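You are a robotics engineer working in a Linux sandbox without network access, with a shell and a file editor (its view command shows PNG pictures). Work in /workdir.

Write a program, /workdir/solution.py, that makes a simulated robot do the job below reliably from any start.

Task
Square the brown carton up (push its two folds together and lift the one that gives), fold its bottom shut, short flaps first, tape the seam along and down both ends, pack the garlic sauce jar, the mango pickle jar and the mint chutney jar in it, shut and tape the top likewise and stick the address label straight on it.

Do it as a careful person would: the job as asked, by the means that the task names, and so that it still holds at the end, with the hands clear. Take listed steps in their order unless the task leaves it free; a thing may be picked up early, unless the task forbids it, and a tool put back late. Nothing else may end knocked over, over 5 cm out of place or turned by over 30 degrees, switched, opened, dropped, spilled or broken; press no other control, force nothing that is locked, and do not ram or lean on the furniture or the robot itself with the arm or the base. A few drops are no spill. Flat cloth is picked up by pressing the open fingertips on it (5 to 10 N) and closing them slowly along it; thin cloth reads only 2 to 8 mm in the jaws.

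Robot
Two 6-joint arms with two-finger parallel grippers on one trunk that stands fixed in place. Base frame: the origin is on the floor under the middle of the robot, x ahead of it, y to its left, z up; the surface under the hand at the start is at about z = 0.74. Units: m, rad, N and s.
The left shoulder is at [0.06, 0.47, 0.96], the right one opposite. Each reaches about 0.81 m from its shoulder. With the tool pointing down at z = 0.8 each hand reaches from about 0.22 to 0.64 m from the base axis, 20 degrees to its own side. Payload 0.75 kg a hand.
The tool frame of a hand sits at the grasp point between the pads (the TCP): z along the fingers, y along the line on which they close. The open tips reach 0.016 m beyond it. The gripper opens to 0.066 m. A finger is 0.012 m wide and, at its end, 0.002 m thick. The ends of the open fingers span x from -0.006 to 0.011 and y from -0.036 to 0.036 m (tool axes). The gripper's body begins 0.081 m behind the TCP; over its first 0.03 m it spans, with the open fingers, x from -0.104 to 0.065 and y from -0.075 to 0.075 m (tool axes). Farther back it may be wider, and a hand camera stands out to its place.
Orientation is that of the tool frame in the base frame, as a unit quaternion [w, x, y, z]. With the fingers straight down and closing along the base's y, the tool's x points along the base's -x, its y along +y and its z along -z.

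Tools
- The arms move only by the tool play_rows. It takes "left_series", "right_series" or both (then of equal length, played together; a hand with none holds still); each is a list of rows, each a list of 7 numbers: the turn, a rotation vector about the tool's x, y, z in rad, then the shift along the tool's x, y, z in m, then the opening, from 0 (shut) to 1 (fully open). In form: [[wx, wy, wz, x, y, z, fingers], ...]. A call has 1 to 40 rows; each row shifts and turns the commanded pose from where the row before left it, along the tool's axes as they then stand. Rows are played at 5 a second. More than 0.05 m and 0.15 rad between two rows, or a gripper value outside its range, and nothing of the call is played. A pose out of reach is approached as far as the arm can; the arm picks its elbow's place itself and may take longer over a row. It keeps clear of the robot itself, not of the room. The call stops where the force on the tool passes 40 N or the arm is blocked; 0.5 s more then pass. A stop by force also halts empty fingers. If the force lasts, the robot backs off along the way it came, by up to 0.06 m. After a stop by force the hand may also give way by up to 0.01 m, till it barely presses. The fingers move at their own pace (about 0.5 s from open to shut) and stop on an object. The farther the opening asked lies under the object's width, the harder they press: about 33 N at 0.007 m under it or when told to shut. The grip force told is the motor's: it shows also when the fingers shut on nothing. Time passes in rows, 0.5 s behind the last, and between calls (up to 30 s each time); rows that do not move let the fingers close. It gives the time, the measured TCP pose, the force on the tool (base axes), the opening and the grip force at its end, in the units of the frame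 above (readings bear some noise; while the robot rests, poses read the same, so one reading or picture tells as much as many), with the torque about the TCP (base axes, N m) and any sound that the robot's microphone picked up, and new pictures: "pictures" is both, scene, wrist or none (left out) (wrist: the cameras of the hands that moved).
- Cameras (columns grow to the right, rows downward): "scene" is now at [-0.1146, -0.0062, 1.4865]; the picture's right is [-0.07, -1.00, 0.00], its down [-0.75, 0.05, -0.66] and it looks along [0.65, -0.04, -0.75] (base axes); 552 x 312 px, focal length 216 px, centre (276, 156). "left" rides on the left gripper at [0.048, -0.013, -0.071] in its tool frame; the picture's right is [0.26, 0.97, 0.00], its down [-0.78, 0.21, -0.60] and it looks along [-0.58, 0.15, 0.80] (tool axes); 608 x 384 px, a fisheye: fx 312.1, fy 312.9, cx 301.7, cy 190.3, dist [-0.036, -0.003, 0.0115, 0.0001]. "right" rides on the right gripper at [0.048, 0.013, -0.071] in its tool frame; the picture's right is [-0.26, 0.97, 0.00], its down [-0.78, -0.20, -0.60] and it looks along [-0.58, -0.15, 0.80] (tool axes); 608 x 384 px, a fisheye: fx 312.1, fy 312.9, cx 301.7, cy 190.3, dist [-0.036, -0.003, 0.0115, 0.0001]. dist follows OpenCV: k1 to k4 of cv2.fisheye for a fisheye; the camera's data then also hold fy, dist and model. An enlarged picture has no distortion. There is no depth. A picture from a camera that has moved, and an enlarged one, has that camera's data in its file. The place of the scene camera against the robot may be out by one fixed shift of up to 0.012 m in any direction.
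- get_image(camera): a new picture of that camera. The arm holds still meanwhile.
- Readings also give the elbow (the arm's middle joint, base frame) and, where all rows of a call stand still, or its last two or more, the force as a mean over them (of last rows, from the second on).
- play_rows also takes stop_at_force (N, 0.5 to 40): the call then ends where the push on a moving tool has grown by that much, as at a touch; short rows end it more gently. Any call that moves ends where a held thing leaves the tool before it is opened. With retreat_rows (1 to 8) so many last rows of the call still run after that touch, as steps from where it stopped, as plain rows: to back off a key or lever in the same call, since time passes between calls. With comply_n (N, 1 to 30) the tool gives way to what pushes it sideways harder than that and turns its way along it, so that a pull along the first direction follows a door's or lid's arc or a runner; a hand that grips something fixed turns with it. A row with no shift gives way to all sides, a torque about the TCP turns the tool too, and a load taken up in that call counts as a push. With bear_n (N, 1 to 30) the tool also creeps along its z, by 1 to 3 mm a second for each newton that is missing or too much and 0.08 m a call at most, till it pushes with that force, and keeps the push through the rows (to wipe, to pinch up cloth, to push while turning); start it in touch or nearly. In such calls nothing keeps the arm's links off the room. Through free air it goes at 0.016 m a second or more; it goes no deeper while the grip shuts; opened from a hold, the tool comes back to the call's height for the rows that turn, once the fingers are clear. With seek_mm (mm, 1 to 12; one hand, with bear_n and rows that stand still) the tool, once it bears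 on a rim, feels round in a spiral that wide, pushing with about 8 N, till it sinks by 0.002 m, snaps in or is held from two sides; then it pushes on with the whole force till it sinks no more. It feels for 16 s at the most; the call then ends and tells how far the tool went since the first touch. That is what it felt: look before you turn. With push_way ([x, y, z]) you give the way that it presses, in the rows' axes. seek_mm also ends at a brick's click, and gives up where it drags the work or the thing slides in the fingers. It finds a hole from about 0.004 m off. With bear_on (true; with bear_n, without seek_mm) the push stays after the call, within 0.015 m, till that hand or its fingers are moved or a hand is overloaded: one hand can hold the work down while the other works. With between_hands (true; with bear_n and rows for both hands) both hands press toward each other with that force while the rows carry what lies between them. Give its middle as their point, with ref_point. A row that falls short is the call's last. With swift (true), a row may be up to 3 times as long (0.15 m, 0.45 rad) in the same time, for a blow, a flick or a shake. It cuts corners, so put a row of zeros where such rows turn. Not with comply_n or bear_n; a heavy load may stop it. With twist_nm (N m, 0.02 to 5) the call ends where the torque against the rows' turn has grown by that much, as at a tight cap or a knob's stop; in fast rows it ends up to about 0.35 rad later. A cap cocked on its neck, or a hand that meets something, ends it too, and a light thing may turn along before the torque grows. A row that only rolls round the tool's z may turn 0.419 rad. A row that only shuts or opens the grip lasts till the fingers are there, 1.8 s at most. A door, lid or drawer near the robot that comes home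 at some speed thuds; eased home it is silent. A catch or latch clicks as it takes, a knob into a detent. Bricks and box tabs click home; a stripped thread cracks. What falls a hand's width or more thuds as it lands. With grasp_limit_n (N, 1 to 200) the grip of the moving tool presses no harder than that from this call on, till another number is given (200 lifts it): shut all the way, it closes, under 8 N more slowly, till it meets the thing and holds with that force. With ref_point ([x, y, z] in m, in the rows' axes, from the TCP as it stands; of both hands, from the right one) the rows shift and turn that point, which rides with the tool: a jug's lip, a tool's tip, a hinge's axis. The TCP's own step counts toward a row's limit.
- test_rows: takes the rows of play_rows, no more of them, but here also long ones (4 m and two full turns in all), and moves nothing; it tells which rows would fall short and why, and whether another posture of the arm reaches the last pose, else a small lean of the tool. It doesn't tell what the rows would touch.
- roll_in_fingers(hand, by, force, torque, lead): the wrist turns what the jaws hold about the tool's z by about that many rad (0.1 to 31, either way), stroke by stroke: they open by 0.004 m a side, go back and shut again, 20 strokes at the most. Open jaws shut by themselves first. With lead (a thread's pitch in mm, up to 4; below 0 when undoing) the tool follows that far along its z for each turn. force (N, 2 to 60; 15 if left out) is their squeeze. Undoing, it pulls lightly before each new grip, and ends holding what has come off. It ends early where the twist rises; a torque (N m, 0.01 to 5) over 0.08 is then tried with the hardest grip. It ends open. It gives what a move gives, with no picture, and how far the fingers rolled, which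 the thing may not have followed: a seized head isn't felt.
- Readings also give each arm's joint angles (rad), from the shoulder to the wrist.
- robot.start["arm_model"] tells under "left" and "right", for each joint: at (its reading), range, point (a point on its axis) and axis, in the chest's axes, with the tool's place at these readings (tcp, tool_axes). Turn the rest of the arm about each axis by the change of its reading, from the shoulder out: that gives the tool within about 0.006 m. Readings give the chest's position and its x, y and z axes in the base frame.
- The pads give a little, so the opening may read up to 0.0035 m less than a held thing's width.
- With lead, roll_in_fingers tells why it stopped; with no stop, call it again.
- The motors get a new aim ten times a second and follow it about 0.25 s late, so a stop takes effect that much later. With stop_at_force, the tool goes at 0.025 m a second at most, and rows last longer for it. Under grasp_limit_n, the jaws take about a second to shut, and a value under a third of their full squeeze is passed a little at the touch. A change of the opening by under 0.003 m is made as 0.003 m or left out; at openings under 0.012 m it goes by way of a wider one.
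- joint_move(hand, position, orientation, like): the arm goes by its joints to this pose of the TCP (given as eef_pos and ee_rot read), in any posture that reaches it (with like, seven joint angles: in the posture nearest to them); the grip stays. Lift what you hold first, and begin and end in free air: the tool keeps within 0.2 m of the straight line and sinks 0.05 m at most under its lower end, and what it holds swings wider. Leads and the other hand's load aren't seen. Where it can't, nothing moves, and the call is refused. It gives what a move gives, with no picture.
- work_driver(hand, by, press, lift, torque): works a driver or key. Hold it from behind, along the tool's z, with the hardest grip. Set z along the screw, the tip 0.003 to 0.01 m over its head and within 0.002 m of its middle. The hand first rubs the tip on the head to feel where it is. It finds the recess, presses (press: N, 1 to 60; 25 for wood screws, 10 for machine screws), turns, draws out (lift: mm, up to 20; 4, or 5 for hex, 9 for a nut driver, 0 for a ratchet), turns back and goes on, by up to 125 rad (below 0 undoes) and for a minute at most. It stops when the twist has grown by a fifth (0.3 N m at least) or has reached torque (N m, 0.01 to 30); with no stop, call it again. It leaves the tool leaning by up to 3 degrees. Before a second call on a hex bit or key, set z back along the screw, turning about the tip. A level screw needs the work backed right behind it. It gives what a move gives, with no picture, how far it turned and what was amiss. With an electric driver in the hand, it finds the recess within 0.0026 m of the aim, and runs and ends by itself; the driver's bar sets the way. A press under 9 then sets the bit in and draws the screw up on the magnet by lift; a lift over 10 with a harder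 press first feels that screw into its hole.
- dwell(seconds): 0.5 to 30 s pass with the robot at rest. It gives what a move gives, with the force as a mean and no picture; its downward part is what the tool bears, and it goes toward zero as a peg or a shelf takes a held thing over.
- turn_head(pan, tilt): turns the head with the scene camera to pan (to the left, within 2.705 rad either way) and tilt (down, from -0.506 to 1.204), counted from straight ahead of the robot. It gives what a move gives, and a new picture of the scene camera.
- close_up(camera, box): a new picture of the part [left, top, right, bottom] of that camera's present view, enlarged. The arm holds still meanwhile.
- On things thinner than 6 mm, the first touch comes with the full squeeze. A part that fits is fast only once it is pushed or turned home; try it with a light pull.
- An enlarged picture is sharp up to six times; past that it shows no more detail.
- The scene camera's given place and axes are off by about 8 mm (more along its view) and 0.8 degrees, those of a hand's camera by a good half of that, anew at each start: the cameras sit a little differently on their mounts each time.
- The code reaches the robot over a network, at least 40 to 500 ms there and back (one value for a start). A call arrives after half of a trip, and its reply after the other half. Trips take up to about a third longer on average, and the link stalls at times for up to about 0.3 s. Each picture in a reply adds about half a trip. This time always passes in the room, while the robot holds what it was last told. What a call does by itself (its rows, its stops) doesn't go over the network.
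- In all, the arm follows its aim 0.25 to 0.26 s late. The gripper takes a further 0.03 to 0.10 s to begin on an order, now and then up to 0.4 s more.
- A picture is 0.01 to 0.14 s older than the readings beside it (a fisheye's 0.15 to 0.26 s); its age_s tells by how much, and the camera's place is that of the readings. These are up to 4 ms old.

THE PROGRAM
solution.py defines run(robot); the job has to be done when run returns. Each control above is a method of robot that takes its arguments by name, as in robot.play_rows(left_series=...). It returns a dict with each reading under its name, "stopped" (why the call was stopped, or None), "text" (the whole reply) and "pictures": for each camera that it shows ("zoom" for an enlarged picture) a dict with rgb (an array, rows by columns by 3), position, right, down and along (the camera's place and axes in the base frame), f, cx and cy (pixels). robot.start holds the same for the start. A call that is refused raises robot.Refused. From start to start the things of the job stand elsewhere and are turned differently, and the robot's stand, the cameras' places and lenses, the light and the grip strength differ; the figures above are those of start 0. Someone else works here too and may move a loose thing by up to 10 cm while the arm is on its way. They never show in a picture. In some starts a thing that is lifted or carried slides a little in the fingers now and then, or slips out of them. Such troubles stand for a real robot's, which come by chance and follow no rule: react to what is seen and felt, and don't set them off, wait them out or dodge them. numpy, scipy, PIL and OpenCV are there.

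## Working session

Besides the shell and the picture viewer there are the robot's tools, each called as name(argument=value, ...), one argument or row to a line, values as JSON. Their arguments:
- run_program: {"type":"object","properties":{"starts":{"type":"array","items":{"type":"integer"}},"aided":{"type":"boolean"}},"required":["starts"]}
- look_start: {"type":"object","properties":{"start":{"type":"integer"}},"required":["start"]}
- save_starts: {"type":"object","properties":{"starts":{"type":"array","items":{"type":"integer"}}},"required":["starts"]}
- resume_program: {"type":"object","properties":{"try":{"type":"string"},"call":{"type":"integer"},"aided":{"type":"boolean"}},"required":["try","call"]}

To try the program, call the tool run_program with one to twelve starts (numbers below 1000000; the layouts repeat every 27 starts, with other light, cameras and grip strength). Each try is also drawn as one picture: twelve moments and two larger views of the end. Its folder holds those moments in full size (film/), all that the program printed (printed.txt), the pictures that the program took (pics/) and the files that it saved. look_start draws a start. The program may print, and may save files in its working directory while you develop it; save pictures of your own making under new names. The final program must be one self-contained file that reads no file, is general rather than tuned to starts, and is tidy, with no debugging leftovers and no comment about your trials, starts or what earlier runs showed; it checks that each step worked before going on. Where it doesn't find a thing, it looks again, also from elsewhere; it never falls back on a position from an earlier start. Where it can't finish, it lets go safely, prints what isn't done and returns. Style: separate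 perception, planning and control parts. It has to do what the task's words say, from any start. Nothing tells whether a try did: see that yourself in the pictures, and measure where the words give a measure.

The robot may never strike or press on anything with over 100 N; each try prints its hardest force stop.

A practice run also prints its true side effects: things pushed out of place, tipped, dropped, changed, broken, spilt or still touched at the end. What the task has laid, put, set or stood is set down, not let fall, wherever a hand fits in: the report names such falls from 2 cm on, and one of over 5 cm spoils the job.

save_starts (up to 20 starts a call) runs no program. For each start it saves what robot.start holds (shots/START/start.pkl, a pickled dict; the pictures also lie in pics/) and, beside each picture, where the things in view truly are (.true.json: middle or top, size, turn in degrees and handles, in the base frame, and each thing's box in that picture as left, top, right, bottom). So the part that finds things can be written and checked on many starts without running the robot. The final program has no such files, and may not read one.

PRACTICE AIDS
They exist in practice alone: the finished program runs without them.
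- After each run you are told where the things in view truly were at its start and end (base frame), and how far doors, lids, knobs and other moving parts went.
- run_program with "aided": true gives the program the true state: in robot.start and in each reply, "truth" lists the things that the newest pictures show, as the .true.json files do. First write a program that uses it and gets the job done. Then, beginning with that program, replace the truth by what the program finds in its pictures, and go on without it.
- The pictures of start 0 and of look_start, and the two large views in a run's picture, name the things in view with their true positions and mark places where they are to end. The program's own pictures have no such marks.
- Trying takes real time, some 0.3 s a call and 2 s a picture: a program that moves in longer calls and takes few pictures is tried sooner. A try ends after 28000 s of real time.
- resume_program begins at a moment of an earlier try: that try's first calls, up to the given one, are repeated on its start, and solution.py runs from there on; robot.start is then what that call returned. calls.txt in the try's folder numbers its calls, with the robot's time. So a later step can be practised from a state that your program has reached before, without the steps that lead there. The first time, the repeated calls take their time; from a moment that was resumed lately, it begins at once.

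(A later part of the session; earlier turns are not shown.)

```bash
cd /workdir; cat src/b_control.py
```

```text
from a_geometry import *

# ======================================================================
# Control
# ======================================================================

ROW_SHIFT, ROW_TURN, ROWS_PER_CALL = 0.049, 0.147, 40


def read_pose(reading, hand):
    w, x, y, z = reading[hand + "_ee_rot"]
    return pose(reading[hand + "_eef_pos"], Rotation.from_quat([x, y, z, w]).as_matrix())


class Arm:
    """What one arm has been told, where it is meant to be, its joints' zero errors and the state of their friction."""

    def __init__(self, hand):
        self.hand = hand
        self.command = None
        self.aim = None
        self.way = np.zeros(6)
        self.trim = np.zeros(6)
        self.zero = np.zeros(6)
        self.opening = 1.0
        self.hold(None)

    def hold(self, name, load=None, burden=None):
        """Note what the hand holds, the balls that fill it, and its weight with the spot where that acts."""
        self.holds, self.load, self.burden = name, load, burden

    def command_for(self, q):
        """The pose to command so that the joints come to rest at q."""
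        self.way = np.clip(self.way + (q - self.aim) / 0.002, -1, 1)
        self.aim = q
        sag, band = joint_lag(self.hand, q)
        if self.burden:
            weight, spot = self.burden
            sag -= weight * jacobian(self.hand, q, spot)[2] / JOINT_STIFFNESS
        wanted = q - self.zero - sag + self.way * band - self.trim
        return forward(self.hand, np.clip(wanted, JOINT_LOW + 0.005, JOINT_HIGH - 0.005))


class Arms:
    """Moves both arms along joint paths and makes up for their sag and friction."""

    def __init__(self, robot):
        self.robot = robot
        self.reading = robot.start
        self.arm = {h: Arm(h) for h in HANDS}
        self.heard = []
        for h in HANDS:
            self.arm[h].opening = min(1.0, self.gap(h) / JAW)
            self.anchor(h)

    # ---- readings

    def take(self, reply):
        if "left_eef_pos" in reply:
            self.reading = reply
        for sounds in re.findall(r"heard: (.*)", reply["text"]):
            self.heard += sounds.split(", ")
        return reply

    def read_joints(self, hand):
        return np.array(self.reading[hand + "_joint angles"])[[0, 1, 3, 4, 5, 6]]

    def joints(self, hand):
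        return self.read_joints(hand) + self.arm[hand].zero

    def pose(self, hand):
        return forward(hand, self.joints(hand))

    def set_zero(self, hand, zero):
        arm = self.arm[hand]
        arm.aim, arm.zero = arm.aim + zero - arm.zero, zero

    def spot(self, hand, spot):
        return apply(self.pose(hand), spot)

    def aim(self, hand):
        return forward(hand, self.arm[hand].aim)

    def miss(self, hand):
        """From where the tool is meant to be to where it is."""
        return self.pose(hand)[:3, 3] - self.aim(hand)[:3, 3]

    def held(self):
        return [arm.holds for arm in self.arm.values()]

    def gap(self, hand):
        return self.reading[hand + "_finger_gap"]

    # ---- motion

    def anchor(self, hand):
        """Make the arm's commanded pose known again by sending it to where it is."""
        arm, T, q = self.arm[hand], read_pose(self.reading, hand), self.read_joints(hand)
        x, y, z, w = Rotation.from_matrix(T[:3, :3]).as_quat()
        try:
            self.take(self.robot.joint_move(hand=hand, position=T[:3, 3].tolist(), orientation=[w, x, y, z], like=np.insert(q, 2, 0.0).tolist()))
        except self.robot.Refused:
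            pass
        arm.command, arm.aim, arm.way = T, self.joints(hand), np.zeros(6)

    def play(self, paths, **options):
        """Play lists of (joint angles, opening), one for each moving hand."""
        rows, steps_of_rows = {h: [] for h in paths}, []
        for i in range(max(map(len, paths.values()))):
            steps = {h: path[min(i, len(path) - 1)] for h, path in paths.items()}
            goals = {h: self.arm[h].command_for(q) for h, (q, _) in steps.items()}
            spans = [apart(self.arm[h].command, T) for h, T in goals.items()]
            parts = int(max(max(d / ROW_SHIFT, a / ROW_TURN) for d, a in spans)) + 1
            steps_of_rows += [i] * parts
            for h, goal in goals.items():
                arm = self.arm[h]
                arm.opening = float(np.clip(steps[h][1], 0, 1))
                for k in range(parts):
                    T = blend(arm.command, goal, 1 / (parts - k))
                    D = np.linalg.inv(arm.command) @ T
                    rows[h].append([*rot_log(D[:3, :3]).tolist(), *D[:3, 3].tolist(), arm.opening])
                    arm.command = T
        for i in range(0, len(steps_of_rows), ROWS_PER_CALL):
            series = {h + "_series": r[i:i + ROWS_PER_CALL] for h, r in rows.items()}
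            reply = self.take(self.robot.play_rows(**series, **options))
            if reply["stopped"] or "out of reach" in reply["text"]:
                row = self._judge_stop(reply["stopped"] or "a pose was out of reach", paths)
                step = steps_of_rows[min(i + row, len(steps_of_rows) - 1)]
                return self.play({h: path[min(step, len(path) - 1):] for h, path in paths.items()}, **options)

    def _judge_stop(self, reason, hands):
        """The row to go on from, if it is only that something has left fingers which were not meant to hold it."""
        for h in hands:
            self.anchor(h)
        row = re.search(r"row (\d+)", reason)
        if not row or "left the tool" not in reason:
            raise Halted(reason.split(";")[0])
        for h in hands:
            if self.arm[h].holds and OTHER[h] + " hand" not in reason:
                lost = self.arm[h].holds
                self.arm[h].hold(None)
                raise Slipped(f"the {lost} has slipped out of the {h} hand")
        return int(row[1])

    def solve(self, hand, poses):
        """The joint path through these poses from the arm's present aim."""
        q, path = self.arm[hand].aim, []
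        for T in poses:
            q = inverse(hand, drawn_in(hand, T), q)
            if not within_limits(q, 0.0):
                raise Trouble(f"the {hand} hand cannot reach {T[:3, 3].round(3)}")
            path.append(q)
        return path

    def bearing(self, hand, poses, forces, spot=(0, 0, TIP)):
        """The poses to lead the soft arm through so that a spot of the tool, stopped at the poses given, presses with these forces."""
        forces = np.broadcast_to(forces, (len(poses), 3))
        return [forward(hand, q + force @ jacobian(hand, q, spot)[:3] / JOINT_STIFFNESS) for q, force in zip(self.solve(hand, poses), forces)]

    def follow(self, left=None, right=None, grips=None, **options):
        """Lead the hands through lists of poses, a row for each; grips holds an opening or a list of them."""
        paths = {}
        for h, poses in zip(HANDS, (left, right)):
            grip = (grips or {}).get(h)
            if poses is None and grip is None:
                continue
            qs = self.solve(h, poses) if poses is not None else [self.arm[h].aim]
            grip = self.arm[h].opening if grip is None else grip
            paths[h] = list(zip(qs, np.broadcast_to(grip, len(qs))))
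        self.play(paths, **options)

    def move(self, left=None, right=None, speed=0.2, grips=None, **options):
        """Move the hands along straight lines, so that they arrive together."""
        goals = {h: [T] for h, T in zip(HANDS, (left, right)) if T is not None}
        self.trace(**goals, speed=speed, grips=grips, **options)

    def trace(self, left=None, right=None, speed=0.2, grips=None, **options):
        """Lead the hands through lists of poses of equal length, on straight lines between them; grips may hold such lists too."""
        ways = {h: [self.aim(h)] + list(poses) for h, poses in zip(HANDS, (left, right)) if poses is not None}
        lines, marks = {h: [] for h in ways}, [0]
        for i in range(len(next(iter(ways.values()))) - 1):
            spans = [apart(w[i], w[i + 1]) for w in ways.values()]
            n = int(max(max(d * 5 / speed, a / 0.13) for d, a in spans)) + 1
            for h, w in ways.items():
                lines[h] += [blend(w[i], w[i + 1], (k + 1) / n) for k in range(n)]
            marks.append(marks[-1] + n)
        grips = {h: g if np.isscalar(g) else np.interp(np.arange(marks[-1]) + 1, marks, [self.arm[h].opening, *g])
                 for h, g in (grips or {}).items()}
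        self.follow(**lines, grips=grips, **options)

    def swing(self, left=None, right=None, grips=None):
        """Move the arms by their joints, through lists of joint angles."""
        paths = {}
        for h, stops in zip(HANDS, (left, right)):
            if stops is None:
                continue
            q, path = self.arm[h].aim, []
            self.arm[h].trim = np.zeros(6)
            for goal in stops:
                samples = [forward(h, q + (goal - q) * t) for t in np.linspace(0, 1, 11)]
                pace = max(max(d / 0.04, a / 0.13) for d, a in map(apart, samples, samples[1:])) * 10
                n = int(max(pace, np.abs(goal - q).max() / 0.2)) + 1
                path += [q + (goal - q) * (i + 1) / n for i in range(n)]
                q = goal
            paths[h] = [(q, (grips or {}).get(h, self.arm[h].opening)) for q in path]
        self.play(paths)

    def grip(self, left=None, right=None, **options):
        wanted = {h: g for h, g in zip(HANDS, (left, right)) if g is not None}
        self.play({h: [(self.arm[h].aim, g)] for h, g in wanted.items()}, **options)

    def settle(self, hand, back=0.01 * Z, within=0.0015, along=None, tries=4):
        """Bring a hand in free air to its aim: learn what it misses by, draw back and come again."""
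        arm, goal = self.arm[hand], self.aim(hand)
        for _ in range(tries):
            miss = self.miss(hand)
            if (np.linalg.norm(miss) if along is None else abs(miss @ along)) < within:
                return True
            arm.trim += 0.7 * (self.joints(hand) - arm.aim)
            self.follow(**{hand: [shifted(goal, back * k) for k in (1, 0.4, 0)]})
        return False

    def insist(self, goals, ways, most=0.02, rounds=2):
        """Lead hands that work against something past their goals, along these ways, by as much as they have stayed behind."""
        lead = dict.fromkeys(goals, 0.0)
        for _ in range(rounds):
            for h, T in goals.items():
                lead[h] = float(np.clip(lead[h] + (T[:3, 3] - self.pose(h)[:3, 3]) @ ways[h], 0, most))
            self.move(**{h: shifted(T, lead[h] * ways[h]) for h, T in goals.items()}, speed=0.05)
        return lead

    def grasp(self, hand, name, least, most, load=None, burden=None):
        """Shut the fingers on a thing whose width lies between these bounds."""
        opening = self.arm[hand].opening
        self.grip(**{hand: 0.0})
        if not least <= self.gap(hand) <= most:
            self.grip(**{hand: opening})
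            raise Trouble(f"the {hand} hand has missed the {name}")
        self.arm[hand].hold(name, load, burden)

    def release(self, hand, opening):
        self.arm[hand].hold(None)
        self.grip(**{hand: opening})

    def dwell(self, seconds):
        self.take(self.robot.dwell(seconds=seconds))

    def rest(self, *hands):
        """Let hands stay where they are, held by their joints' friction and pressing on nothing."""
        for h in hands:
            self.arm[h].aim, self.arm[h].way = self.joints(h), np.zeros(6)
        self.play({h: [(self.arm[h].aim, self.arm[h].opening)] for h in hands})
```

```bash
cd /workdir; head -380 src/d_plan.py
```

```text
from c_space import *

# ======================================================================
# Planning: the carton and the tape gun
# ======================================================================

HINGE_LONG, HINGE_SHORT, CARD = 0.21, 0.14, 0.0037
HALF = np.array([HINGE_LONG / 2 + CARD, HINGE_SHORT / 2 + CARD, 0.0505])
FLAP, SLOT, FLAT = 0.0705, 0.003, 2.0
FAR, RIGHT, NEAR, LEFT = range(4)
OUTWARD = (Y, X, -Y, -X)
SKIN = np.array([p for p in itertools.product(*(np.linspace(-1, 1, n) for n in (13, 7, 9))) if np.abs(p).max() == 1])
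OPEN, AJAR, SHUT = (0, 0, 0, 0), (45, 88, 45, 88), (90, 90, 90, 90)


class Carton:
    """The carton's pose, the angle between its walls and the fold angles of its flaps, by side.

    Its frame lies in the middle of its walls, x along it to the right. The upper flaps are those at +z."""

    def __init__(self, K, lower=OPEN, upper=OPEN, square=90.0):
        self.K, self.lower, self.upper, self.square = K, lower, upper, square

    def but(self, **changes):
        return Carton(**{**vars(self), **changes})

    def panels(self):
        """Poses and half sizes of the four walls, the lower flaps and the upper flaps."""
        e = HINGE_SHORT / 2 * heading(-self.square)
        corners = [-e - X * HINGE_LONG / 2, -e + X * HINGE_LONG / 2, e + X * HINGE_LONG / 2, e - X * HINGE_LONG / 2]
        poses, halves = np.tile(np.eye(4), (12, 1, 1)), np.zeros((12, 3))
        for i in range(4):
            a, b = corners[i], corners[(i + 1) % 4]
            length = np.linalg.norm(b - a)
            along = (b - a) / length
            out = np.array([-along[1], along[0], 0])
            middle, height = (a + b) / 2 + out * CARD / 2, HALF[2] - CARD * (i % 2)
            poses[i, :3], halves[i] = np.column_stack([along, out, Z, middle]), [length / 2, CARD / 2, height]
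            for k, end, angles in ((4, -1, self.lower), (8, 1, self.upper)):
                t = np.radians(angles[i])
                up, face = end * Z * np.cos(t) - out * np.sin(t), out * np.cos(t) + end * Z * np.sin(t)
                poses[k + i, :3] = np.column_stack([along * end, face, up, middle + end * height * Z + up * FLAP / 2])
                halves[k + i] = [length / 2 - SLOT, CARD / 2, FLAP / 2]
        return self.K @ poses, halves

    def block(self):
        """One block round all of it."""
        corners = self.but(K=np.eye(4)).corners().reshape(-1, 3)
        low, high = corners.min(axis=0), corners.max(axis=0)
        return Block(self.K @ pose((low + high) / 2, np.eye(3)), high - low)

    def room(self, blocks):
        """How far it is from these blocks."""
        block = self.block()
        return min(float(b.distance(apply(block.T, SKIN * block.half)).min()) for b in blocks)

    def blocks(self):
        """A block for the walls and the lower flaps, and one for each upper flap that stands up."""
        poses, halves = self.panels()
        return [self.but(upper=SHUT).block()] + [Block(T, 2 * h) for T, h, a in zip(poses[8:], halves[8:], self.upper) if a < 80]

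    def corners(self):
        """The corners of each panel."""
        poses, halves = self.panels()
        return np.einsum("nij,nkj->nki", poses[:, :3, :3], CORNERS * halves[:, None]) + poses[:, None, :3, 3]

    def rested(self):
        """The carton raised or lowered till it rests on the table."""
        return self.but(K=shifted(self.K, (TABLE - self.corners()[..., 2].min()) * Z))

    def placed(self, middle, yaw, roll=0.0):
        """The carton at rest at this place, rolled about its length from standing."""
        return self.but(K=pose([middle[0], middle[1], 0], rot(Z, yaw) @ rot(X, roll))).rested()

    def folded(self, side, angle):
        return self.but(upper=[angle if i == side else a for i, a in enumerate(self.upper)])

    def stands(self):
        return self.K[2, 2] > 0.7

    def flat(self):
        return self.square < 12

    def middle(self):
        return self.K[:3, 3]

    def turned_over(self):
        """The same carton, told from its other end."""
        lower, upper = ([a[NEAR], a[RIGHT], a[FAR], a[LEFT]] for a in (self.upper, self.lower))
        return Carton(self.K @ pose([0, 0, 0], rot(X, 180)), lower, upper, 180 - self.square)

    def upright(self):
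        return self.turned_over() if self.K[2, 2] < -0.7 else self

    def yaw(self):
        return yaw_of(self.K[:3, 0])

    def path_to(self, goal, roll=0.0, height=0.13):
        """The carton's states as it is slid to a goal or, with a roll about its length, lifted, rolled and set down."""
        start, yaw = self.K, (goal.yaw() - self.yaw() + 180) % 360 - 180
        path = []
        for t in np.linspace(0, 1, int(max(abs(roll) / 15, abs(yaw) / 12, apart(start, goal.K)[0] / 0.04, 1)) + 2):
            state = self.but(K=pose(start[:3, 3] * (1 - t) + goal.K[:3, 3] * t, rot(Z, yaw * t) @ start[:3, :3] @ rot(X, roll * t)))
            if roll:
                state.K[2, 3] = max(state.rested().K[2, 3] + 0.02, TABLE + height)
            path.append(state)
        return [self] + path + [goal] if roll else path


def lying_flat(middle, yaw, square=FLAT):
    """The carton as it lies on a long wall, with this angle between its walls."""
    return Carton(np.eye(4), square=square).placed(middle, yaw, -90)


# The gun's frame lies in its middle: x from the handle to the nose, z from its side plate to its roll.
ROLLER, GUN_WEIGHT = np.array([0.1415, -0.0505, 0.0]), 4.5
GUN_BALLS = np.array([[0.035 + 0.03 * np.cos(t), 0.008 + 0.03 * np.sin(t), 0, 0.031] for t in np.radians(np.arange(0, 360, 60))]
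                     + [[0.1415, -0.0505, z, 0.014] for z in (-0.016, 0.016)] + [[0.105, -0.035, z, 0.02] for z in (-0.012, 0.012)]
                     + [[x, -0.017, 0, 0.018] for x in (-0.05, -0.08, -0.11, -0.14)])
GUN_GRIP, GUN_HEIGHT = pose([-0.04, -0.017, -0.007], axes(lean(X, 35), y=-Y)), TABLE + 0.029


def gun_blocks(gun):
    """Blocks round the roll, the handle and the nose of the gun as it lies."""
    yaw = yaw_of(gun[:3, 0])
    return [Post(apply(gun, [0.035, 0.008, TABLE - GUN_HEIGHT]), 0.056, 0.052), standing(apply(gun, [-0.088, -0.017, 0]), yaw, [0.13, 0.022, 0.046]),
            standing(apply(gun, [0.115, -0.04, 0]), yaw, [0.08, 0.045, 0.058])]


JAR_RADIUS, JAR_HEIGHT = 0.024, 0.066
JAR_BALLS = np.array([[0, 0, z, JAR_RADIUS] for z in (0.018, 0.046)])


def jar_grip(slant):
    """The tool's pose over a jar's foot when it holds the lid."""
    return put([0, 0, 0.008], (JAR_HEIGHT - 0.014) * Z, axes(lean(-X, slant), x=X))


def jar_post(foot):
    return Post(foot, JAR_RADIUS, JAR_HEIGHT)


def held_balls(grip, balls):
    return np.column_stack([apply(np.linalg.inv(grip), balls[:, :3]), balls[:, 3]])


# ======================================================================
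# Planning: the hands' ways
# ======================================================================

class Way:
    """A joint path for one hand and how good it is: 1 with room and ease to spare, under 0 if it cannot be taken."""

    def __init__(self, hand, poses, path, opening, load, merit, note):
        self.hand, self.poses, self.path, self.merit, self.note = hand, poses, path, merit, note
        self.grips = list(np.broadcast_to(opening, len(poses)))
        self.balls = [arm_balls(hand, q, g, load) for q, g in zip(path, self.grips)]


def find_ways(hand, choices, opening, blocks, work=None, load=None, tight=None):
    """Ways for (poses, cost, note) choices, the best first.

    For each pose, work holds blocks that only fingers and load may touch, and tight holds blocks that the fingers pass closely."""
    ways = []
    for poses, cost, note in choices:
        for path in joint_paths(hand, poses):
            merit = min(min(ease(hand, q) for q in path) / 0.25, 1.0)
            if merit < 0:
                continue
            way = Way(hand, poses, path, opening, load, merit, note)
            gaps = [room_gap(np.vstack(way.balls), blocks)] + [own_gap(hand, b) for b in way.balls]
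            for i, balls in enumerate(way.balls):
                gaps.append(0.01 + room_gap(balls[FINGERS:FINGERS + len(HAND_BALLS)], [TABLE_TOP] + (work[i] if work else [])))
                gaps.append(3 * room_gap(balls[:FINGERS], tight[i] if tight else []))
            way.merit = min(merit, min(gaps) / 0.03)
            if way.merit > 0:
                way.merit -= cost
                ways.append(way)
    return best_first(ways)


def best_first(ways):
    return sorted(ways, key=lambda w: -w.merit)


def best_way(ways, what):
    if not ways:
        raise Trouble(f"no hand finds a way to {what}")
    return ways[0]


def best_pair(choices, most=12):
    """Of pairs of lists of left and right ways, the best two ways that keep the arms apart when they are taken in step."""
    best = None
    for a, b in itertools.chain(*(itertools.product(lefts[:most], rights[:most]) for lefts, rights in choices)):
        merit = min(a.merit, b.merit) + 0.2 * max(a.merit, b.merit)
        if best is None or merit > best[0]:
            gap = min(ball_gap(p, q) for p, q in zip(a.balls, b.balls))
            merit += min(gap / 0.03 - 1, 0)
            if gap > 0 and (best is None or merit > best[0]):
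                best = (merit, a, b)
    if best is None:
        raise Trouble("the hands find no way round the carton")
    return best[1:]


def way_beside(ways, balls):
    """The best of these ways that keeps clear of the other arm's balls."""
    for way in ways:
        way.merit += min(ball_gap(np.vstack(way.balls), balls) / 0.03 - 1, 0)
    ways = [way for way in best_first(ways) if ball_gap(np.vstack(way.balls), balls) > 0.005]
    if not ways:
        raise Trouble("the hands are in each other's way")
    return ways[0]


class Tube:
    """Hand poses for squaring the lying carton up. Its frame lies on the table at the left fold, with x toward the right one."""

    TIPS = {"left": np.array([-0.006, 0, TIP]), "right": np.array([0, -JAW / 2, TIP])}
    # The angle between the walls and the squeeze, as the right fold is lifted till the carton gives.
    LIFT = ((FLAT, 0.007), (3.5, 0.012), (5, 0.018), (6.5, 0.026), (8.7, 0.033), (11, 0.04), (15, 0.046), (20, 0.048), (26, 0.046), (32, 0.04))
    # The angle, the lower wall's rise, the squeeze, the lowest hinge's share of a shift to the right and its lift: past square and back.
    BEND = ((45, 6, 0.014, 0, 0.004), (70, 22, 0.006, 0.25, 0.01), (95, 30, 0.005, 0.6, 0.01), (123, 36, 0.008, 0.9, 0.01), (137, 38, 0.008, 0.9, 0.01))
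    EASE = ((125, 30, 0.008, 0.9, 0.01), (110, 15, 0.005, 1, 0.002), (104, 6, 0.003, 1, 0), (98, 4, 0.003, 1, 0), (92, 4, 0.003, 1, 0),
            (88, 3, 0.001, 1, 0), (85, 2, -0.004, 1, 0), (82, 1, -0.012, 1, 0))

    def __init__(self, carton, aside, shift):
        fold = apply(carton.panels()[0][FAR], [-HINGE_LONG / 2, 0, aside])
        self.T, self.shift, self.slack = pose([fold[0], fold[1], TABLE], rot(Z, carton.yaw())), shift, np.zeros(3)

    def left(self, point, slant=12):
        return self.T @ put(self.TIPS["left"], point, axes(lean(X, slant), x=-X))

    def right(self, point, slant=25):
        return self.T @ put(self.TIPS["right"], point, axes(lean(-X, slant), y=-X))

    @staticmethod
    def right_fold(square, rise=0.0):
        """Where the right fold is from the lowest hinge."""
        return HINGE_SHORT * rot(Y, rise - square) @ X + CARD * Z

    def span(self, square):
        """The distance between the folds."""
        return np.linalg.norm(HINGE_LONG * X + self.right_fold(square) - CARD * Z)

    def align(self, left_tip, right_tip, square):
        """Take over where the fingertips are felt to be when they touch the folds."""
        self.T = pose(left_tip, rot(Z, yaw_of(right_tip - left_tip)))
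        self.slack = apply(np.linalg.inv(self.T), right_tip) - HINGE_LONG * X - self.right_fold(square)

    def hands(self, square, rise, squeeze, share=0.0, lift=0.0):
        """The poses of both hands as they squeeze the folds together."""
        hinge = np.array([HINGE_LONG + share * self.shift, 0, lift])
        a, c = hinge - HINGE_LONG * rot(Y, rise) @ X, hinge + self.right_fold(square, rise)
        c = c + (squeeze - self.slack[0]) * unit(a - c) + self.slack[2] * Z
        return self.left(a, max(12, 0.45 * square - 4 if rise else 0, square - rise - 36)), self.right(c, max(25, rise + 19))

    def beside(self, height):
        """The poses of both hands outside the folds of the flat carton."""
        return self.left([-0.012, 0, height + 0.002]), self.right([HINGE_LONG + HINGE_SHORT + 0.012, 0, height])

    def outcomes(self, carton):
        """The states that the carton may be left in."""
        fold = apply(self.T, HINGE_LONG / 2 * X) + carton.K[:3, 2] * ((carton.middle() - self.T[:3, 3]) @ carton.K[:3, 2])
        return [lying_flat(fold + self.T[:3, 0] * (shift + HINGE_SHORT / 2 * np.cos(np.radians(square))), carton.yaw(), square)
                for square, shift in ((83, self.shift + 0.01), (55, self.shift / 2), (25, 0.01), (FLAT, 0.01))]

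    def leave(self):
        left, right = self.hands(*self.EASE[-1])
        u = self.T[:3, 0]
        return [(shifted(left, -0.02 * u + 0.005 * Z), shifted(right, 0.03 * u + 0.03 * Z)), (shifted(left, -0.03 * u + 0.16 * Z), shifted(right, 0.06 * u + 0.1 * Z))]


def plan_squaring(carton, blocks):
    """The ways of both hands for squaring the carton up; their note is the tube."""
    pairs = []
    for aside, shift in itertools.product((0.0, -0.018, 0.018, -0.032, 0.032), (0.08, 0.05, 0.11) if carton.flat() else (0.08, 0.05, 0.02, -0.01)):
        tube = Tube(carton, aside, shift)
        keys = [tube.hands(*key) for key in ((11, 0, 0.02),) + tube.BEND + tube.EASE]
        poses = zip(*[tube.beside(0.17), tube.beside(0.004)] + keys + tube.leave())
        cost = 4 * abs(aside) + 3 * abs(shift - 0.08)
        pairs.append([find_ways(hand, [(list(p), cost, tube)], opening, blocks) for hand, p, opening in zip(HANDS, poses, (0.4, 1.0))])
        if all(ways and ways[0].merit > 0.6 for ways in pairs[-1]):
            break
    return best_pair(pairs)


def plan_sliding(path, blocks):
    """Ways for sliding the flat carton along under the shut fingertips of both hands."""
    ways = []
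    for hand, along in zip(HANDS, (-0.14, 0.05)):
        choices = []
        for aside, slant, flip in itertools.product((0.0, -0.085, 0.085), (8, 16), (1, -1)):
            spots = [apply(c.K, [along, 0, aside]) + 0.004 * Z for c in path]
            away = level(spots[-1] - SHOULDER[hand])
            poses = [put([0, 0, TIP], spot, axes(lean(away, slant), x=flip * away)) for spot in spots]
            choices.append(([shifted(poses[0], 0.06 * Z)] + poses + [shifted(poses[-1], 0.06 * Z)], 0.01 * (slant - 8) + abs(aside), (aside, slant, flip)))
        ways.append(find_ways(hand, choices, 0.0, blocks))
    return best_pair([ways])


def on_end_wall(carton, side, spot, R, gap):
    normal = side * carton.K[:3, 0]
    point = apply(carton.K, [side * HALF[0], *spot]) + max(gap - 0.01, 0) * Z
    return put([0, 0, TIP], point + normal * (gap + 0.006 * abs(R[:, 0] @ normal)), R)


def squeeze_steps(path):
    """The carton's state and the fingertips' distance from it as the hands come, carry it and leave."""
    return list(zip([path[0]] * 2 + path + [path[-1]] * 2, [0.03, 0.01] + [0.0] * len(path) + [0.01, 0.03]))


def plan_roll(path, blocks):
    """Ways for rolling the carton between its end walls: open fingertips, square to one wall, turn it, and shut ones are its pivot."""
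    steps, spot = squeeze_steps(path), (-0.028, 0.024)
    work = [c.blocks() for c, _ in steps]
    turners, pivots = [], []
    for hand, side in zip(HANDS, (-1, 1)):
        turning, resting = [], []
        for turn, tilt in itertools.product((-30, -15, 0, 15, 30, 150, 165, 180, 195, 210), (-10, 0, 10)):
            R = axes(-side * X, x=Z) @ rot(Z, turn) @ rot(Y, tilt)
            turning.append(([on_end_wall(c, side, spot, c.K[:3, :3] @ R, gap) for c, gap in steps], 0.02 * abs(tilt), (turn, tilt)))
        for tilt, turn, flip in itertools.product((45, 60), (-60, -30, 0, 30, 60), (1, -1)):
            R = axes(rot(X, turn) @ lean(-side * X, 90 - tilt), x=flip * X)
            resting.append(([on_end_wall(c, side, spot, rot(Z, c.yaw()) @ R, gap) for c, gap in steps], 0.002 * (abs(turn) + tilt - 45), (tilt, turn, flip)))
        turners.append(find_ways(hand, turning, 0.8, blocks, work))
        pivots.append(find_ways(hand, resting, 0.0, blocks, work))
    return best_pair([(turners[0], pivots[1]), (pivots[0], turners[1])])


def plan_pinch(path, flaps, asides, blocks):
    """Ways for moving the carton by one of these flaps, told by their panels, pinched so far from its middle."""
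    states, ways = [path[0]] + path + [path[-1]], []
    panels = [c.panels() for c in states]
    for hand, flap in itertools.product(HANDS, flaps):
        choices = []
        for slant, flip, aside in itertools.product(range(-60, 61, 15), (1, -1), asides):
            R = axes(rot(Y, slant) @ -Z, y=flip * Y)
            G = put([0, 0, TIP], [-aside * np.sign(R[0, 2] + 1e-6), 0, FLAP / 2 - 0.026], R)
            back = shifted(G, 0.045 * Z + 0.02 * (Z - R[:, 2]) * (aside > 0))
            holds = [back] + [G] * len(path) + [back]
            choices.append(([poses[flap] @ T for (poses, _), T in zip(panels, holds)], 0.003 * abs(slant) + aside, (flap, slant, flip, aside)))
        others = [[Block(T, 2 * h) for i, (T, h) in enumerate(zip(*p)) if i != flap] for p in panels]
        ways += find_ways(hand, choices, 0.45, blocks, [c.blocks() for c in states], tight=others)
    return best_first(ways)


def plan_jar(hand, foot, slant, blocks, beside=()):
    """Ways down to a jar that stands, or is to stand, on this spot, beside other jars."""
    choices = []
    for turn in range(0, 360, 15):
        T = pose(foot, rot(Z, turn)) @ jar_grip(slant)
        choices.append(([shifted(T, 0.09 * Z), T], 0.001 * abs(rot_log(T[:3, :3].T @ axes(-Z, x=SHOULDER[hand] - foot))[2]), turn))
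    return find_ways(hand, choices, 1.0, blocks, [list(beside)] * 2, tight=[beside] * 2)


def plan_packing(carton, blocks, spot=None, held_at=None):
    """The right hand's ways down to three spots in the carton, or to one of them. Near the ends, the jar is tipped to make room for the hand."""
    poses, halves = carton.panels()
    walls = [Block(poses[i], 2 * halves[i]) for i in (0, 1, 2, 3, 8, 9, 10, 11)]
    ways, packed = [], []
    for i, (x, y, side) in enumerate(((0.0, 0.034, -1), (0.05, 0.033, 1), (-0.05, 0.033, 1))):
        foot, choices = np.array([x, side * y, CARD * (1.5 if x else 0.5) - HALF[2]]), []
        slants = () if spot not in (i, None) else (held_at,) if held_at else (16, 20, 24)
        for turn, slant, tip in itertools.product((20, 25, 30) if x else (-20, -10, 0, 10, 20), slants, (6, 10) if x else (0,)):
            J = carton.K @ pose(foot, rot(Y, -tip * np.sign(x)) @ rot(Z, -side * (90 + turn * (np.sign(x) or 1))))
            T = J @ jar_grip(slant)
            room = min(room_gap(hand_balls(shifted(T, h * Z), 0.9), walls) for h in (0, 0.02, 0.04, 0.06))
            choices.append(([shifted(T, h * Z) for h in (0.19, 0.1, 0.0)], 0.01 * tip - 100 * room, (slant, apply(carton.K, foot), round(room, 4), turn, tip)))
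        ways += find_ways("right", choices, 0.9, blocks, [packed] * 3, tight=[packed] * 3)[:1]
        packed = packed + [jar_post(apply(carton.K, foot))]
    if len(ways) < (3 if spot is None else 1):
        raise Trouble("the hand cannot reach into the carton")
    return ways


def plan_relay(spots, slant, blocks):
    """Of these spots, a free one where the left hand can stand a jar and the right hand can take it at this slant."""
    spots = [p for p in spots if room_gap(np.array([[*(p + 0.02 * Z), JAR_RADIUS]]), blocks) > 0.03]
```

```bash
cd /workdir; tail -n +381 src/d_plan.py
```

```text
    best = (0.0, None)
    for p in sorted(spots, key=lambda p: max(np.linalg.norm(p - s) for s in SHOULDER.values()))[:25]:
        best = max(best, (merit_of(lambda: plan_jar("left", p, 20, blocks)[:1], lambda: plan_jar("right", p, slant, blocks)[:1]), p), key=lambda b: b[0])
        if best[0] > 0.7:
            break
    if best[1] is None:
        raise Trouble("there is no spot where a jar can change hands")
    return best[1]


class Lid:
    """Hand poses for work on the upper end of the standing carton. Its frame lies in the middle of the rim."""

    # The tape's track: the roller's place along and over the lid, the handle's rise, and the push along and upward.
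    STROKE = ([(0.155, 0.03, 115, 0, 0), (0.135, -0.048, 122, 0, 0)]
              + [(0.1207, z, 122 - 50 * (z + 0.048), -5, 0) for z in (-0.048, -0.028, -0.008)]
              + [(0.13, 0.005, 112, 0, 0), (0.122, 0.03, 100, 0, 0), (0.099, 0.028, 85, 0, 0)]
              + [(x, 0.014, 64 + 210 * x, 0, -7.5 - 10 * x) for x in np.linspace(0.099, -0.099, 11)]
              + [(-0.108, 0.014, 42, 0, -5), (-0.118, 0.018, 36, 0, 0), (-0.132, 0.01, 28, 0, 0), (-0.132, -0.006, 28, 0, 0),
                 (-0.1207, -0.006, 28, 5, 0), (-0.128, -0.008, 28, 0, 0), (-0.128, -0.024, 28, 0, 0),
                 (-0.1207, -0.026, 28, 5, 0), (-0.1207, -0.046, 28, 5, 0), (-0.135, -0.044, 34, 0, 0), (-0.17, 0.05, 50, 0, 0)])
    HOOK_FORCES = (5, 9, 12, 15, 18, 8)
    FIRST, TACKED, CROSSED, OVER = 2, 12, 19, 23
    CELLS = (2, 3, 4, *range(8, 19), 23, 26, 27)

    def __init__(self, carton, half_turn=False):
        self.carton = carton.but(K=carton.K @ pose([0, 0, 0], rot(Z, 180 * half_turn)))
        self.T = self.carton.K @ pose(HALF[2] * Z, np.eye(3))

    def blocks(self, angles):
        return self.carton.but(upper=angles).blocks()

    @staticmethod
    def on_flap(side, angle, radius):
        """A point on the outer face of a flap that is folded by this angle, and the face's normal."""
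        out, t = OUTWARD[side], np.radians(angle)
        hinge = out * (HALF[1 - side % 2] - CARD / 2) - Z * CARD * (side % 2)
        normal = out * np.cos(t) + Z * np.sin(t)
        return hinge + radius * (Z * np.cos(t) - out * np.sin(t)) + normal * CARD / 2, normal

    def touch(self, point, normal, R, finger=0.0):
        return self.T @ put([0, finger, TIP], point + normal * 0.006 * abs(R[:, 0] @ normal), R)

    def fold(self, side, angles, flip, last, radius=0.052):
        """Fingertips that lead a flap through these angles, always nearly square to it, from a pose clear of it."""
        out, poses = OUTWARD[side], []
        for angle, gap in [(angles[0], 0.04)] + [(a, 0.0) for a in angles]:
            point, normal = self.on_flap(side, angle, radius)
            poses.append(self.touch(point + gap * normal, normal, axes(lean(-out, np.interp(angle, [0, 60, 90], [78, 30, last])), x=flip * out)))
        return poses

    def hook(self, flip, rise):
        """Poses, openings and flap angles as one finger holds the right flap down and the other starts the far flap over it."""
        keys = [((0.064, 0.026, 0.1), (0.088, 0.122), 14, 0), ((0.064, 0.026, 0.03), (0.088, 0.052), 14, 0),
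                ((0.064, 0.026, -0.008), (0.088, 0.014), 14, 0)]
        keys += [((0.064, 0.026, -0.01), self.on_flap(FAR, angle, 0.031)[0][1:], 14 - angle / 4.5, angle) for angle in (0, 20, 40, 63)]
        keys += [((0.064, 0.026, -0.008), (0.06, 0.03), 4, 30), ((0.064, 0.022, 0.008), (0.068, 0.045), 4, 30),
                 ((0.066, 0.012, 0.025), (0.066, 0.058), 0, 30), ((0.075, 0.008, 0.11), (0.064, 0.14), 0, 30)]
        poses, grips = [], []
        for inner, outer, yaw, _ in keys:
            z = lean(-heading(yaw), 90 - rise)
            span = np.r_[0, np.subtract(outer, inner[1:])]
            span[0] = -(span @ z) / z[0]
            gap = min(np.linalg.norm(span), JAW)
            poses.append(self.T @ put([0, -flip * gap / 2, TIP], inner, axes(z, y=flip * span)))
            grips.append(gap / JAW)
        return poses, grips, [key[3] for key in keys]

    def shut(self, flip, rise, yaw):
        """Poses and flap angles as the shut fingers, coming from the right, lead the far flap down and leave it."""
        R = axes(lean(-heading(yaw), 90 - rise), y=flip * rot(Z, yaw) @ Y)
        poses, angles = [], (25, 25, 40, 55, 70, 85, 100, 55)
        for angle, gap in zip(angles, (0.04, 0.012, 0, 0, 0, 0, 0, 0.05)):
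            point, normal = self.on_flap(FAR, angle, 0.054)
            poses.append(self.touch(point + gap * normal + X * 0.012 * (angle / 90) ** 2, normal, R))
        return poses, angles

    def holds(self, spots, turns, above):
        """Choices of open fingertips over and on the lid, leaning this many degrees round from its length."""
        choices = []
        for (x, y), turn, slant, flip in itertools.product(spots, turns, (25, 40, 50, 60), (1, -1)):
            R = axes(lean(heading(turn), slant), y=flip * heading(turn + 90))
            choices.append(([self.touch(np.array([x, y, CARD / 2 + h]), Z, R) for h in (above, 0.0)], 0.005 * slant, (x, y, turn, slant, flip)))
        return choices

    def stroke(self, grip):
        """Poses of the hand that leads the gun up the right wall, over the lid and down the left wall, and the roller's pushes."""
        poses, pushes = [], []
        for x, z, rise, along, up in self.STROKE:
            gun = put(ROLLER, [x, 0, z], rot(Y, rise) @ np.column_stack([X, Z, -Y]))
            poses.append(self.T @ gun @ grip)
            pushes.append(self.T[:3, :3] @ [along, 0, up])
        return poses, pushes


def plan_gun(gun, grip, blocks):
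    """The right hand's way down to the gun's handle; a little askew where the wrist would be at its end."""
    choices = []
    for askew in (0, -4, 4, -8, 8, -12, 12):
        T = gun @ grip
        T = turned(T, rot(Z, askew), T[:3, 3])
        above = turned(T, rot(gun[:3, 1], -18), T[:3, 3])
        choices.append(([shifted(above, 0.11 * Z), shifted(T, 0.03 * Z), T], 0.03 * abs(askew), askew))
    return best_way(find_ways("right", choices, 0.75, blocks), "the tape gun's place")


def plan_gun_aside(gun, blocks):
    """A place for the gun that is farther from the carton."""
    places = [pose([x, min(gun[1, 3] - 0.06, -0.535), GUN_HEIGHT], rot(Z, yaw)) for x in (0.42, 0.45) for yaw in (-10, 0, 10)]
    return max(places, key=lambda T: merit_of(lambda: [plan_gun(T, GUN_GRIP, blocks)]))


def plan_shorts(carton, blocks):
    """Ways for folding both short flaps down and leaving them."""
    lid, angles = Lid(carton), (0, 15, 30, 45, 60, 75, 90, 102, 75, 55)
    work = [lid.blocks((0, a, 0, a)) for a in (0, *angles, 55)]
    ways = []
    for hand, side in zip(HANDS, (LEFT, RIGHT)):
        strokes = {note: lid.fold(side, angles, *note) for note in itertools.product((1, -1), (15, 24))}
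        choices = [(poses + [shifted(poses[-1], 0.08 * Z)], 0.02 * (note[1] - 15), note) for note, poses in strokes.items()]
        ways.append(find_ways(hand, choices, 0.8, blocks, work))
    return best_pair([ways])


def plan_hooks(carton, blocks):
    """Ways for starting both long flaps over the short ones."""
    ways = []
    for hand in HANDS:
        lid, found = Lid(carton, hand == "left"), []
        for flip, rise in itertools.product((1, -1), (33, 38, 43)):
            poses, grips, angles = lid.hook(flip, rise)
            work = [lid.blocks((a, 60 if i < 2 else 90, a, 90)) for i, a in enumerate(angles)]
            found += find_ways(hand, [(poses, 0.01 * (rise - 33), (flip, rise))], grips, blocks, work)
        ways.append(best_first(found))
    return best_pair([ways])


def plan_longs(carton, blocks):
    """Ways for folding both long flaps down and leaving them."""
    ways = []
    for hand in HANDS:
        lid, found = Lid(carton, hand == "left"), []
        for note in itertools.product((1, -1), (35, 45), (0, 15, 30)):
            poses, angles = lid.shut(*note)
            found += find_ways(hand, [(poses, 0.005 * abs(note[2] - 20), note)], 0.0, blocks, [lid.blocks((a, 90, a, 90)) for a in angles])
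        ways.append(best_first(found))
    return best_pair([ways])


def plan_taping(carton, grip, blocks):
    """The gun hand's way, and the other hand's ways for holding the flaps shut at first and the carton still at last."""
    lid = Lid(carton)
    flat = lid.blocks(SHUT)
    strokes = find_ways("right", [(lid.stroke(grip)[0], 0, None)], 0.33, blocks, [flat] * len(lid.STROKE), held_balls(grip, GUN_BALLS))
    stroke = best_way(strokes, "lead the gun over the carton")
    first = [(p, cost + 0.01 * abs(note[2]), note) for p, cost, note in lid.holds([(-0.035, 0), (-0.06, 0)], (-15, 0, 15), 0.09)]
    last = lid.holds([(x, y) for x in (-0.04, 0.0, 0.03) for y in (0.02, 0.05)], (-110, -90, -70, -50), 0.04)
    return (stroke, way_beside(find_ways("left", first, 1.0, blocks, [flat] * 2), np.vstack(stroke.balls[:lid.TACKED])),
            way_beside(find_ways("left", last, 1.0, blocks, [flat] * 2), np.vstack(stroke.balls[lid.CROSSED - 1:])))


# The label's frame lies in its middle: x from its free end to the feeder, z out of its printed side.
LABEL = np.array([0.1, 0.062])
LABEL_PINCH = np.array([0.016 - LABEL[0] / 2, 0, 0])


def on_label(label, pitch, flip, offset=(0, 0, 0)):
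    """The tool's pose with the fingertips above and under the label's free end, pointing along it and down by this pitch."""
    return label @ put([0, 0, TIP], LABEL_PINCH + offset, axes(lean(X, 90 - pitch), y=flip * Z))


def plan_peel(label, blocks):
    """The left hand's ways to the label's free end, and up and back with it."""
    choices = []
    for pitch, flip in itertools.product((20, 26, 32), (1, -1)):
        steps = [(pitch, -0.06, 0.04), (pitch, -0.03, 0.002), (pitch, 0, 0), (pitch + 5, 0.003, 0.02), (pitch + 10, 0.006, 0.05), (pitch + 10, 0.0, 0.11)]
        choices.append(([on_label(label, p, flip, (x, 0, z)) for p, x, z in steps], 0.02 * pitch, (pitch, flip)))
    return best_way(find_ways("left", choices, 0.45, blocks), "the label")


def plan_label(carton, flip, blocks):
    """The left hand's way for laying the label on the lid and letting go, and the right hand's for pressing it on."""
    lid, best = Lid(carton), []
    flat = lid.blocks(SHUT)
    steps = ((0.006, 0.09), (0.006, 0.05), (0.005, 0.035), (0.003, 0.022), (0.001, 0.011), (0.001, 0.014), (-0.03, 0.024), (-0.06, 0.07))
    for side in (0.033, -0.033):
        place = lid.T @ pose([0, side, CARD / 2], np.eye(3))
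        lays = find_ways("left", [([on_label(place, 22, flip, (x, 0, z)) for x, z in steps], 0, place)], [0] * 5 + [0.2] * 3, blocks, [flat] * len(steps))
        choices = []
        for turn, slant, way in itertools.product((90, 120, 150, 180), (15, 30), (1, -1)):
            R = axes(lean(heading(turn), slant), x=way * heading(turn))
            spots = [(0.03, 0.05), (0.03, 0.0), (0.03, 0.012), (0.0, 0.012), (0.0, 0.0)]
            spots += [(x, h) for x, h in ((0.0, 0.012), (-0.033, 0.015), (-0.033, 0.0), (-0.033, 0.05))]
            choices.append(([lid.touch(np.array([x, side, CARD / 2 + h]), Z, R) for x, h in spots], 0.01 * slant, (turn, slant, way)))
        presses = find_ways("right", choices, 0.45, blocks, [flat] * 9)
        for lay, press in itertools.product(lays[:2], presses[:12]):
            gap = ball_gap(np.vstack(lay.balls[4:]), np.vstack(press.balls[:5]))
            best.append((min(lay.merit, press.merit, gap / 0.02), lay, press))
    merit, lay, press = max(best, key=lambda b: b[0], default=(-1, None, None))
    if merit < -0.3:
        raise Trouble("the hands find no way to put the label on")
    return lay, press


# ======================================================================
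# Planning: where to put the carton
# ======================================================================

def merit_of(*plans):
    """The least merit among the ways that these plans give; -1 if one of them gives none."""
    least = 1.0
    for plan in plans:
        try:
            least = min(least, min((way.merit for way in plan()), default=-1.0))
        except Trouble:
            least = -1.0
        if least < 0:
            break
    return least


def places_round(carton, wish, roll, blocks, edge, overhang):
    """Resting states of the carton round a wished place (x, y, yaw), each with its cost; those with room, the cheapest first."""
    found, shape = [], carton.placed((0, 0), 0, roll)
    for turn in (0, -7, 7, -14, 14, -22, 22):
        state = shape.but(K=turned(shape.K, rot(Z, wish[2] + turn), np.zeros(3)))
        block = state.block()
        skin = apply(block.T, SKIN * block.half)
        skin = skin[skin[:, 2] < TABLE + 0.02]
        for dx, dy in itertools.product(np.arange(-0.045, 0.091, 0.015), np.arange(-0.135, 0.076, 0.015)):
            middle = np.array([wish[0] + dx, wish[1] + dy, 0])
            if skin[:, 0].min() + middle[0] > edge - overhang:
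                room = min(b.distance(skin + middle).min() for b in blocks)
                if room > 0.01:
                    found.append((2 * np.hypot(dx, dy) + 0.005 * abs(turn) + 5 * max(0.025 - room, 0), state.but(K=shifted(state.K, middle))))
    return sorted(found, key=lambda place: place[0])


def best_place(places, merit, enough, most=40):
    """The first of these places that has enough merit, else the best of those tried; and its merit. Places next to poor ones are passed over."""
    tried, best = [], (-1.0, 0.0, None)
    for cost, carton in places:
        if any(value < enough - 0.15 and apart(carton.K, other.K)[0] < 0.02 and apart(carton.K, other.K)[1] < 0.15 for value, _, other in tried):
            continue
        tried.append((merit(carton), cost, carton))
        best = max(tried, key=lambda t: min(t[0], enough) - 0.2 * t[1] - (t[0] <= 0))
        if tried[-1][0] >= enough or len(tried) >= (most if best[0] > 0.5 * enough else 3 * most):
            break
    return best[2], best[0]


def path_merit(path, blocks):
    """1 if the carton passes these blocks with room to spare, under 0 if it comes against them."""
    needed = min(path[0].room(blocks) - 0.003, 0.003)
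    return min((min(carton.room(blocks) for carton in path[1:]) - needed) / 0.007, 1.0)


def plan_move(carton, goal, blocks):
    """The ways of the hands that bring the carton to a goal: sliding it, or rolling it up on to its far end."""
    path = carton.path_to(goal, 0 if carton.stands() or carton.flat() else -90)
    merit = path_merit(path, blocks)
    if merit <= 0:
        raise Trouble("something is in the carton's way")
    if carton.flat():
        ways = plan_sliding(path, blocks)
    else:
        flaps, asides = ((8 + NEAR, 8 + FAR), (0.0, 0.04, 0.08)) if carton.stands() else ((4 + NEAR,), (0.0,))
        ways = [best_way(plan_pinch(path, flaps, asides, blocks), "move the carton")]
    for way in ways:
        way.merit = min(way.merit, merit)
    return ways


class Station:
    """Where a kind of work on the carton goes well (x, y, yaw), the plans that it takes, and how far the carton may jut over the table's edge."""

    def __init__(self, wish, plans, enough, overhang, upright=True):
        self.wish, self.plans, self.enough, self.overhang, self.upright = wish, plans, enough, overhang, upright

    def merit(self, carton, blocks, edge=0.0):
        """How well the work can be done on the carton where it is."""
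        if carton.stands() != self.upright or carton.corners()[..., 0].min() < edge - self.overhang - 0.012:
            return -1.0
        carton = carton.but(square=90.0) if self.upright else carton
        return merit_of(*(functools.partial(plan, carton, blocks) for plan in self.plans))

    def place(self, carton, blocks, edge):
        """The state to bring the carton to, and its merit."""
        roll = 0 if carton.stands() else -90 if carton.flat() else 180

        def merit(goal):
            work = self.merit(goal.upright(), blocks)
            return work if work <= 0 else min(work, 2 * merit_of(lambda: plan_move(carton, goal, blocks)))

        return best_place(places_round(carton, self.wish, roll, blocks, edge, self.overhang), merit, self.enough)


def plan_raising(carton, blocks):
    """A way for standing the carton up after it has been squared where it lies."""
    tube = carton.but(square=86.0, K=shifted(carton.K, 0.015 * carton.K[:3, 0])).rested()
    return plan_pinch(tube.path_to(tube.placed(FOLDING.wish, FOLDING.wish[2], 180), -90), (4 + NEAR,), (0.0,), blocks[:1])[:1]


SQUARING = Station((0.455, -0.11, -77), (plan_squaring, plan_raising), 0.3, 0.0, upright=False)
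FOLDING = Station((0.375, -0.06, -92), (plan_shorts, plan_hooks, plan_longs), 0.24, -0.005)
TAPING = Station((0.395, -0.115, -39), (lambda carton, blocks: plan_taping(carton, GUN_GRIP, blocks),), 0.45, 0.01)
PACKING = Station((0.41, -0.18, -75), (plan_packing,), 0.5, 0.01)


def plan_turning(carton, blocks, edge):
    """The state to lay the carton on its side in, so that it can then be stood on its other end."""
    def merit(goal):
        path, upright = carton.path_to(goal, -90), goal.placed(PACKING.wish, PACKING.wish[2], 180)
        room = path_merit(path, blocks)
        return room if room <= 0 else min(room, merit_of(lambda: plan_roll(path, blocks), lambda: plan_move(goal, upright, blocks[:1])))

    goal, value = best_place(places_round(carton, (0.43, -0.14, -60), -90, blocks, edge, 0.02), merit, 0.25, 10)
    if value <= 0:
        raise Trouble("there is no room to turn the carton over")
    return goal


def plan_views(hand, mount, target, blocks, other, count=8):
    """Postures, as unlike each other as can be, in which a hand's camera looks at a target; in an order that is quick to pass."""
    rng, found = np.random.default_rng(1), []
    for _ in range(5000):
        look = rot(Z, rng.uniform(0, 360)) @ lean(X, rng.uniform(0, 55))
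        along = unit(look + rng.normal(size=3) * 0.1)
        camera = pose(target - look * rng.uniform(0.24, 0.36), rot(along, rng.uniform(0, 360)) @ axes(along, x=X + 0.01 * Y))
        for q in postures(hand, camera @ np.linalg.inv(mount)):
            if ease(hand, q) > 0.15:
                balls = arm_balls(hand, q, 1.0)
                if min(room_gap(balls, blocks), own_gap(hand, balls), ball_gap(balls, other)) > 0.06:
                    found.append(q)
        if len(found) >= 150:
            break
    if len(found) < count:
        raise Trouble(f"the {hand} hand finds no room to look at the carton")
    found, picked = np.array(found), [0]
    while len(picked) < count:
        picked.append(np.linalg.norm((found[:, None] - found[picked]) * [3, 3, 2, 1, 1.5, 0.6], axis=2).min(axis=1).argmax())
    views, left = [postures(hand, HOME[hand])[0]], list(found[picked])
    while left:
        views.append(left.pop(int(np.argmin([np.abs(q - views[-1]).sum() for q in left]))))
    return views[1:]
```

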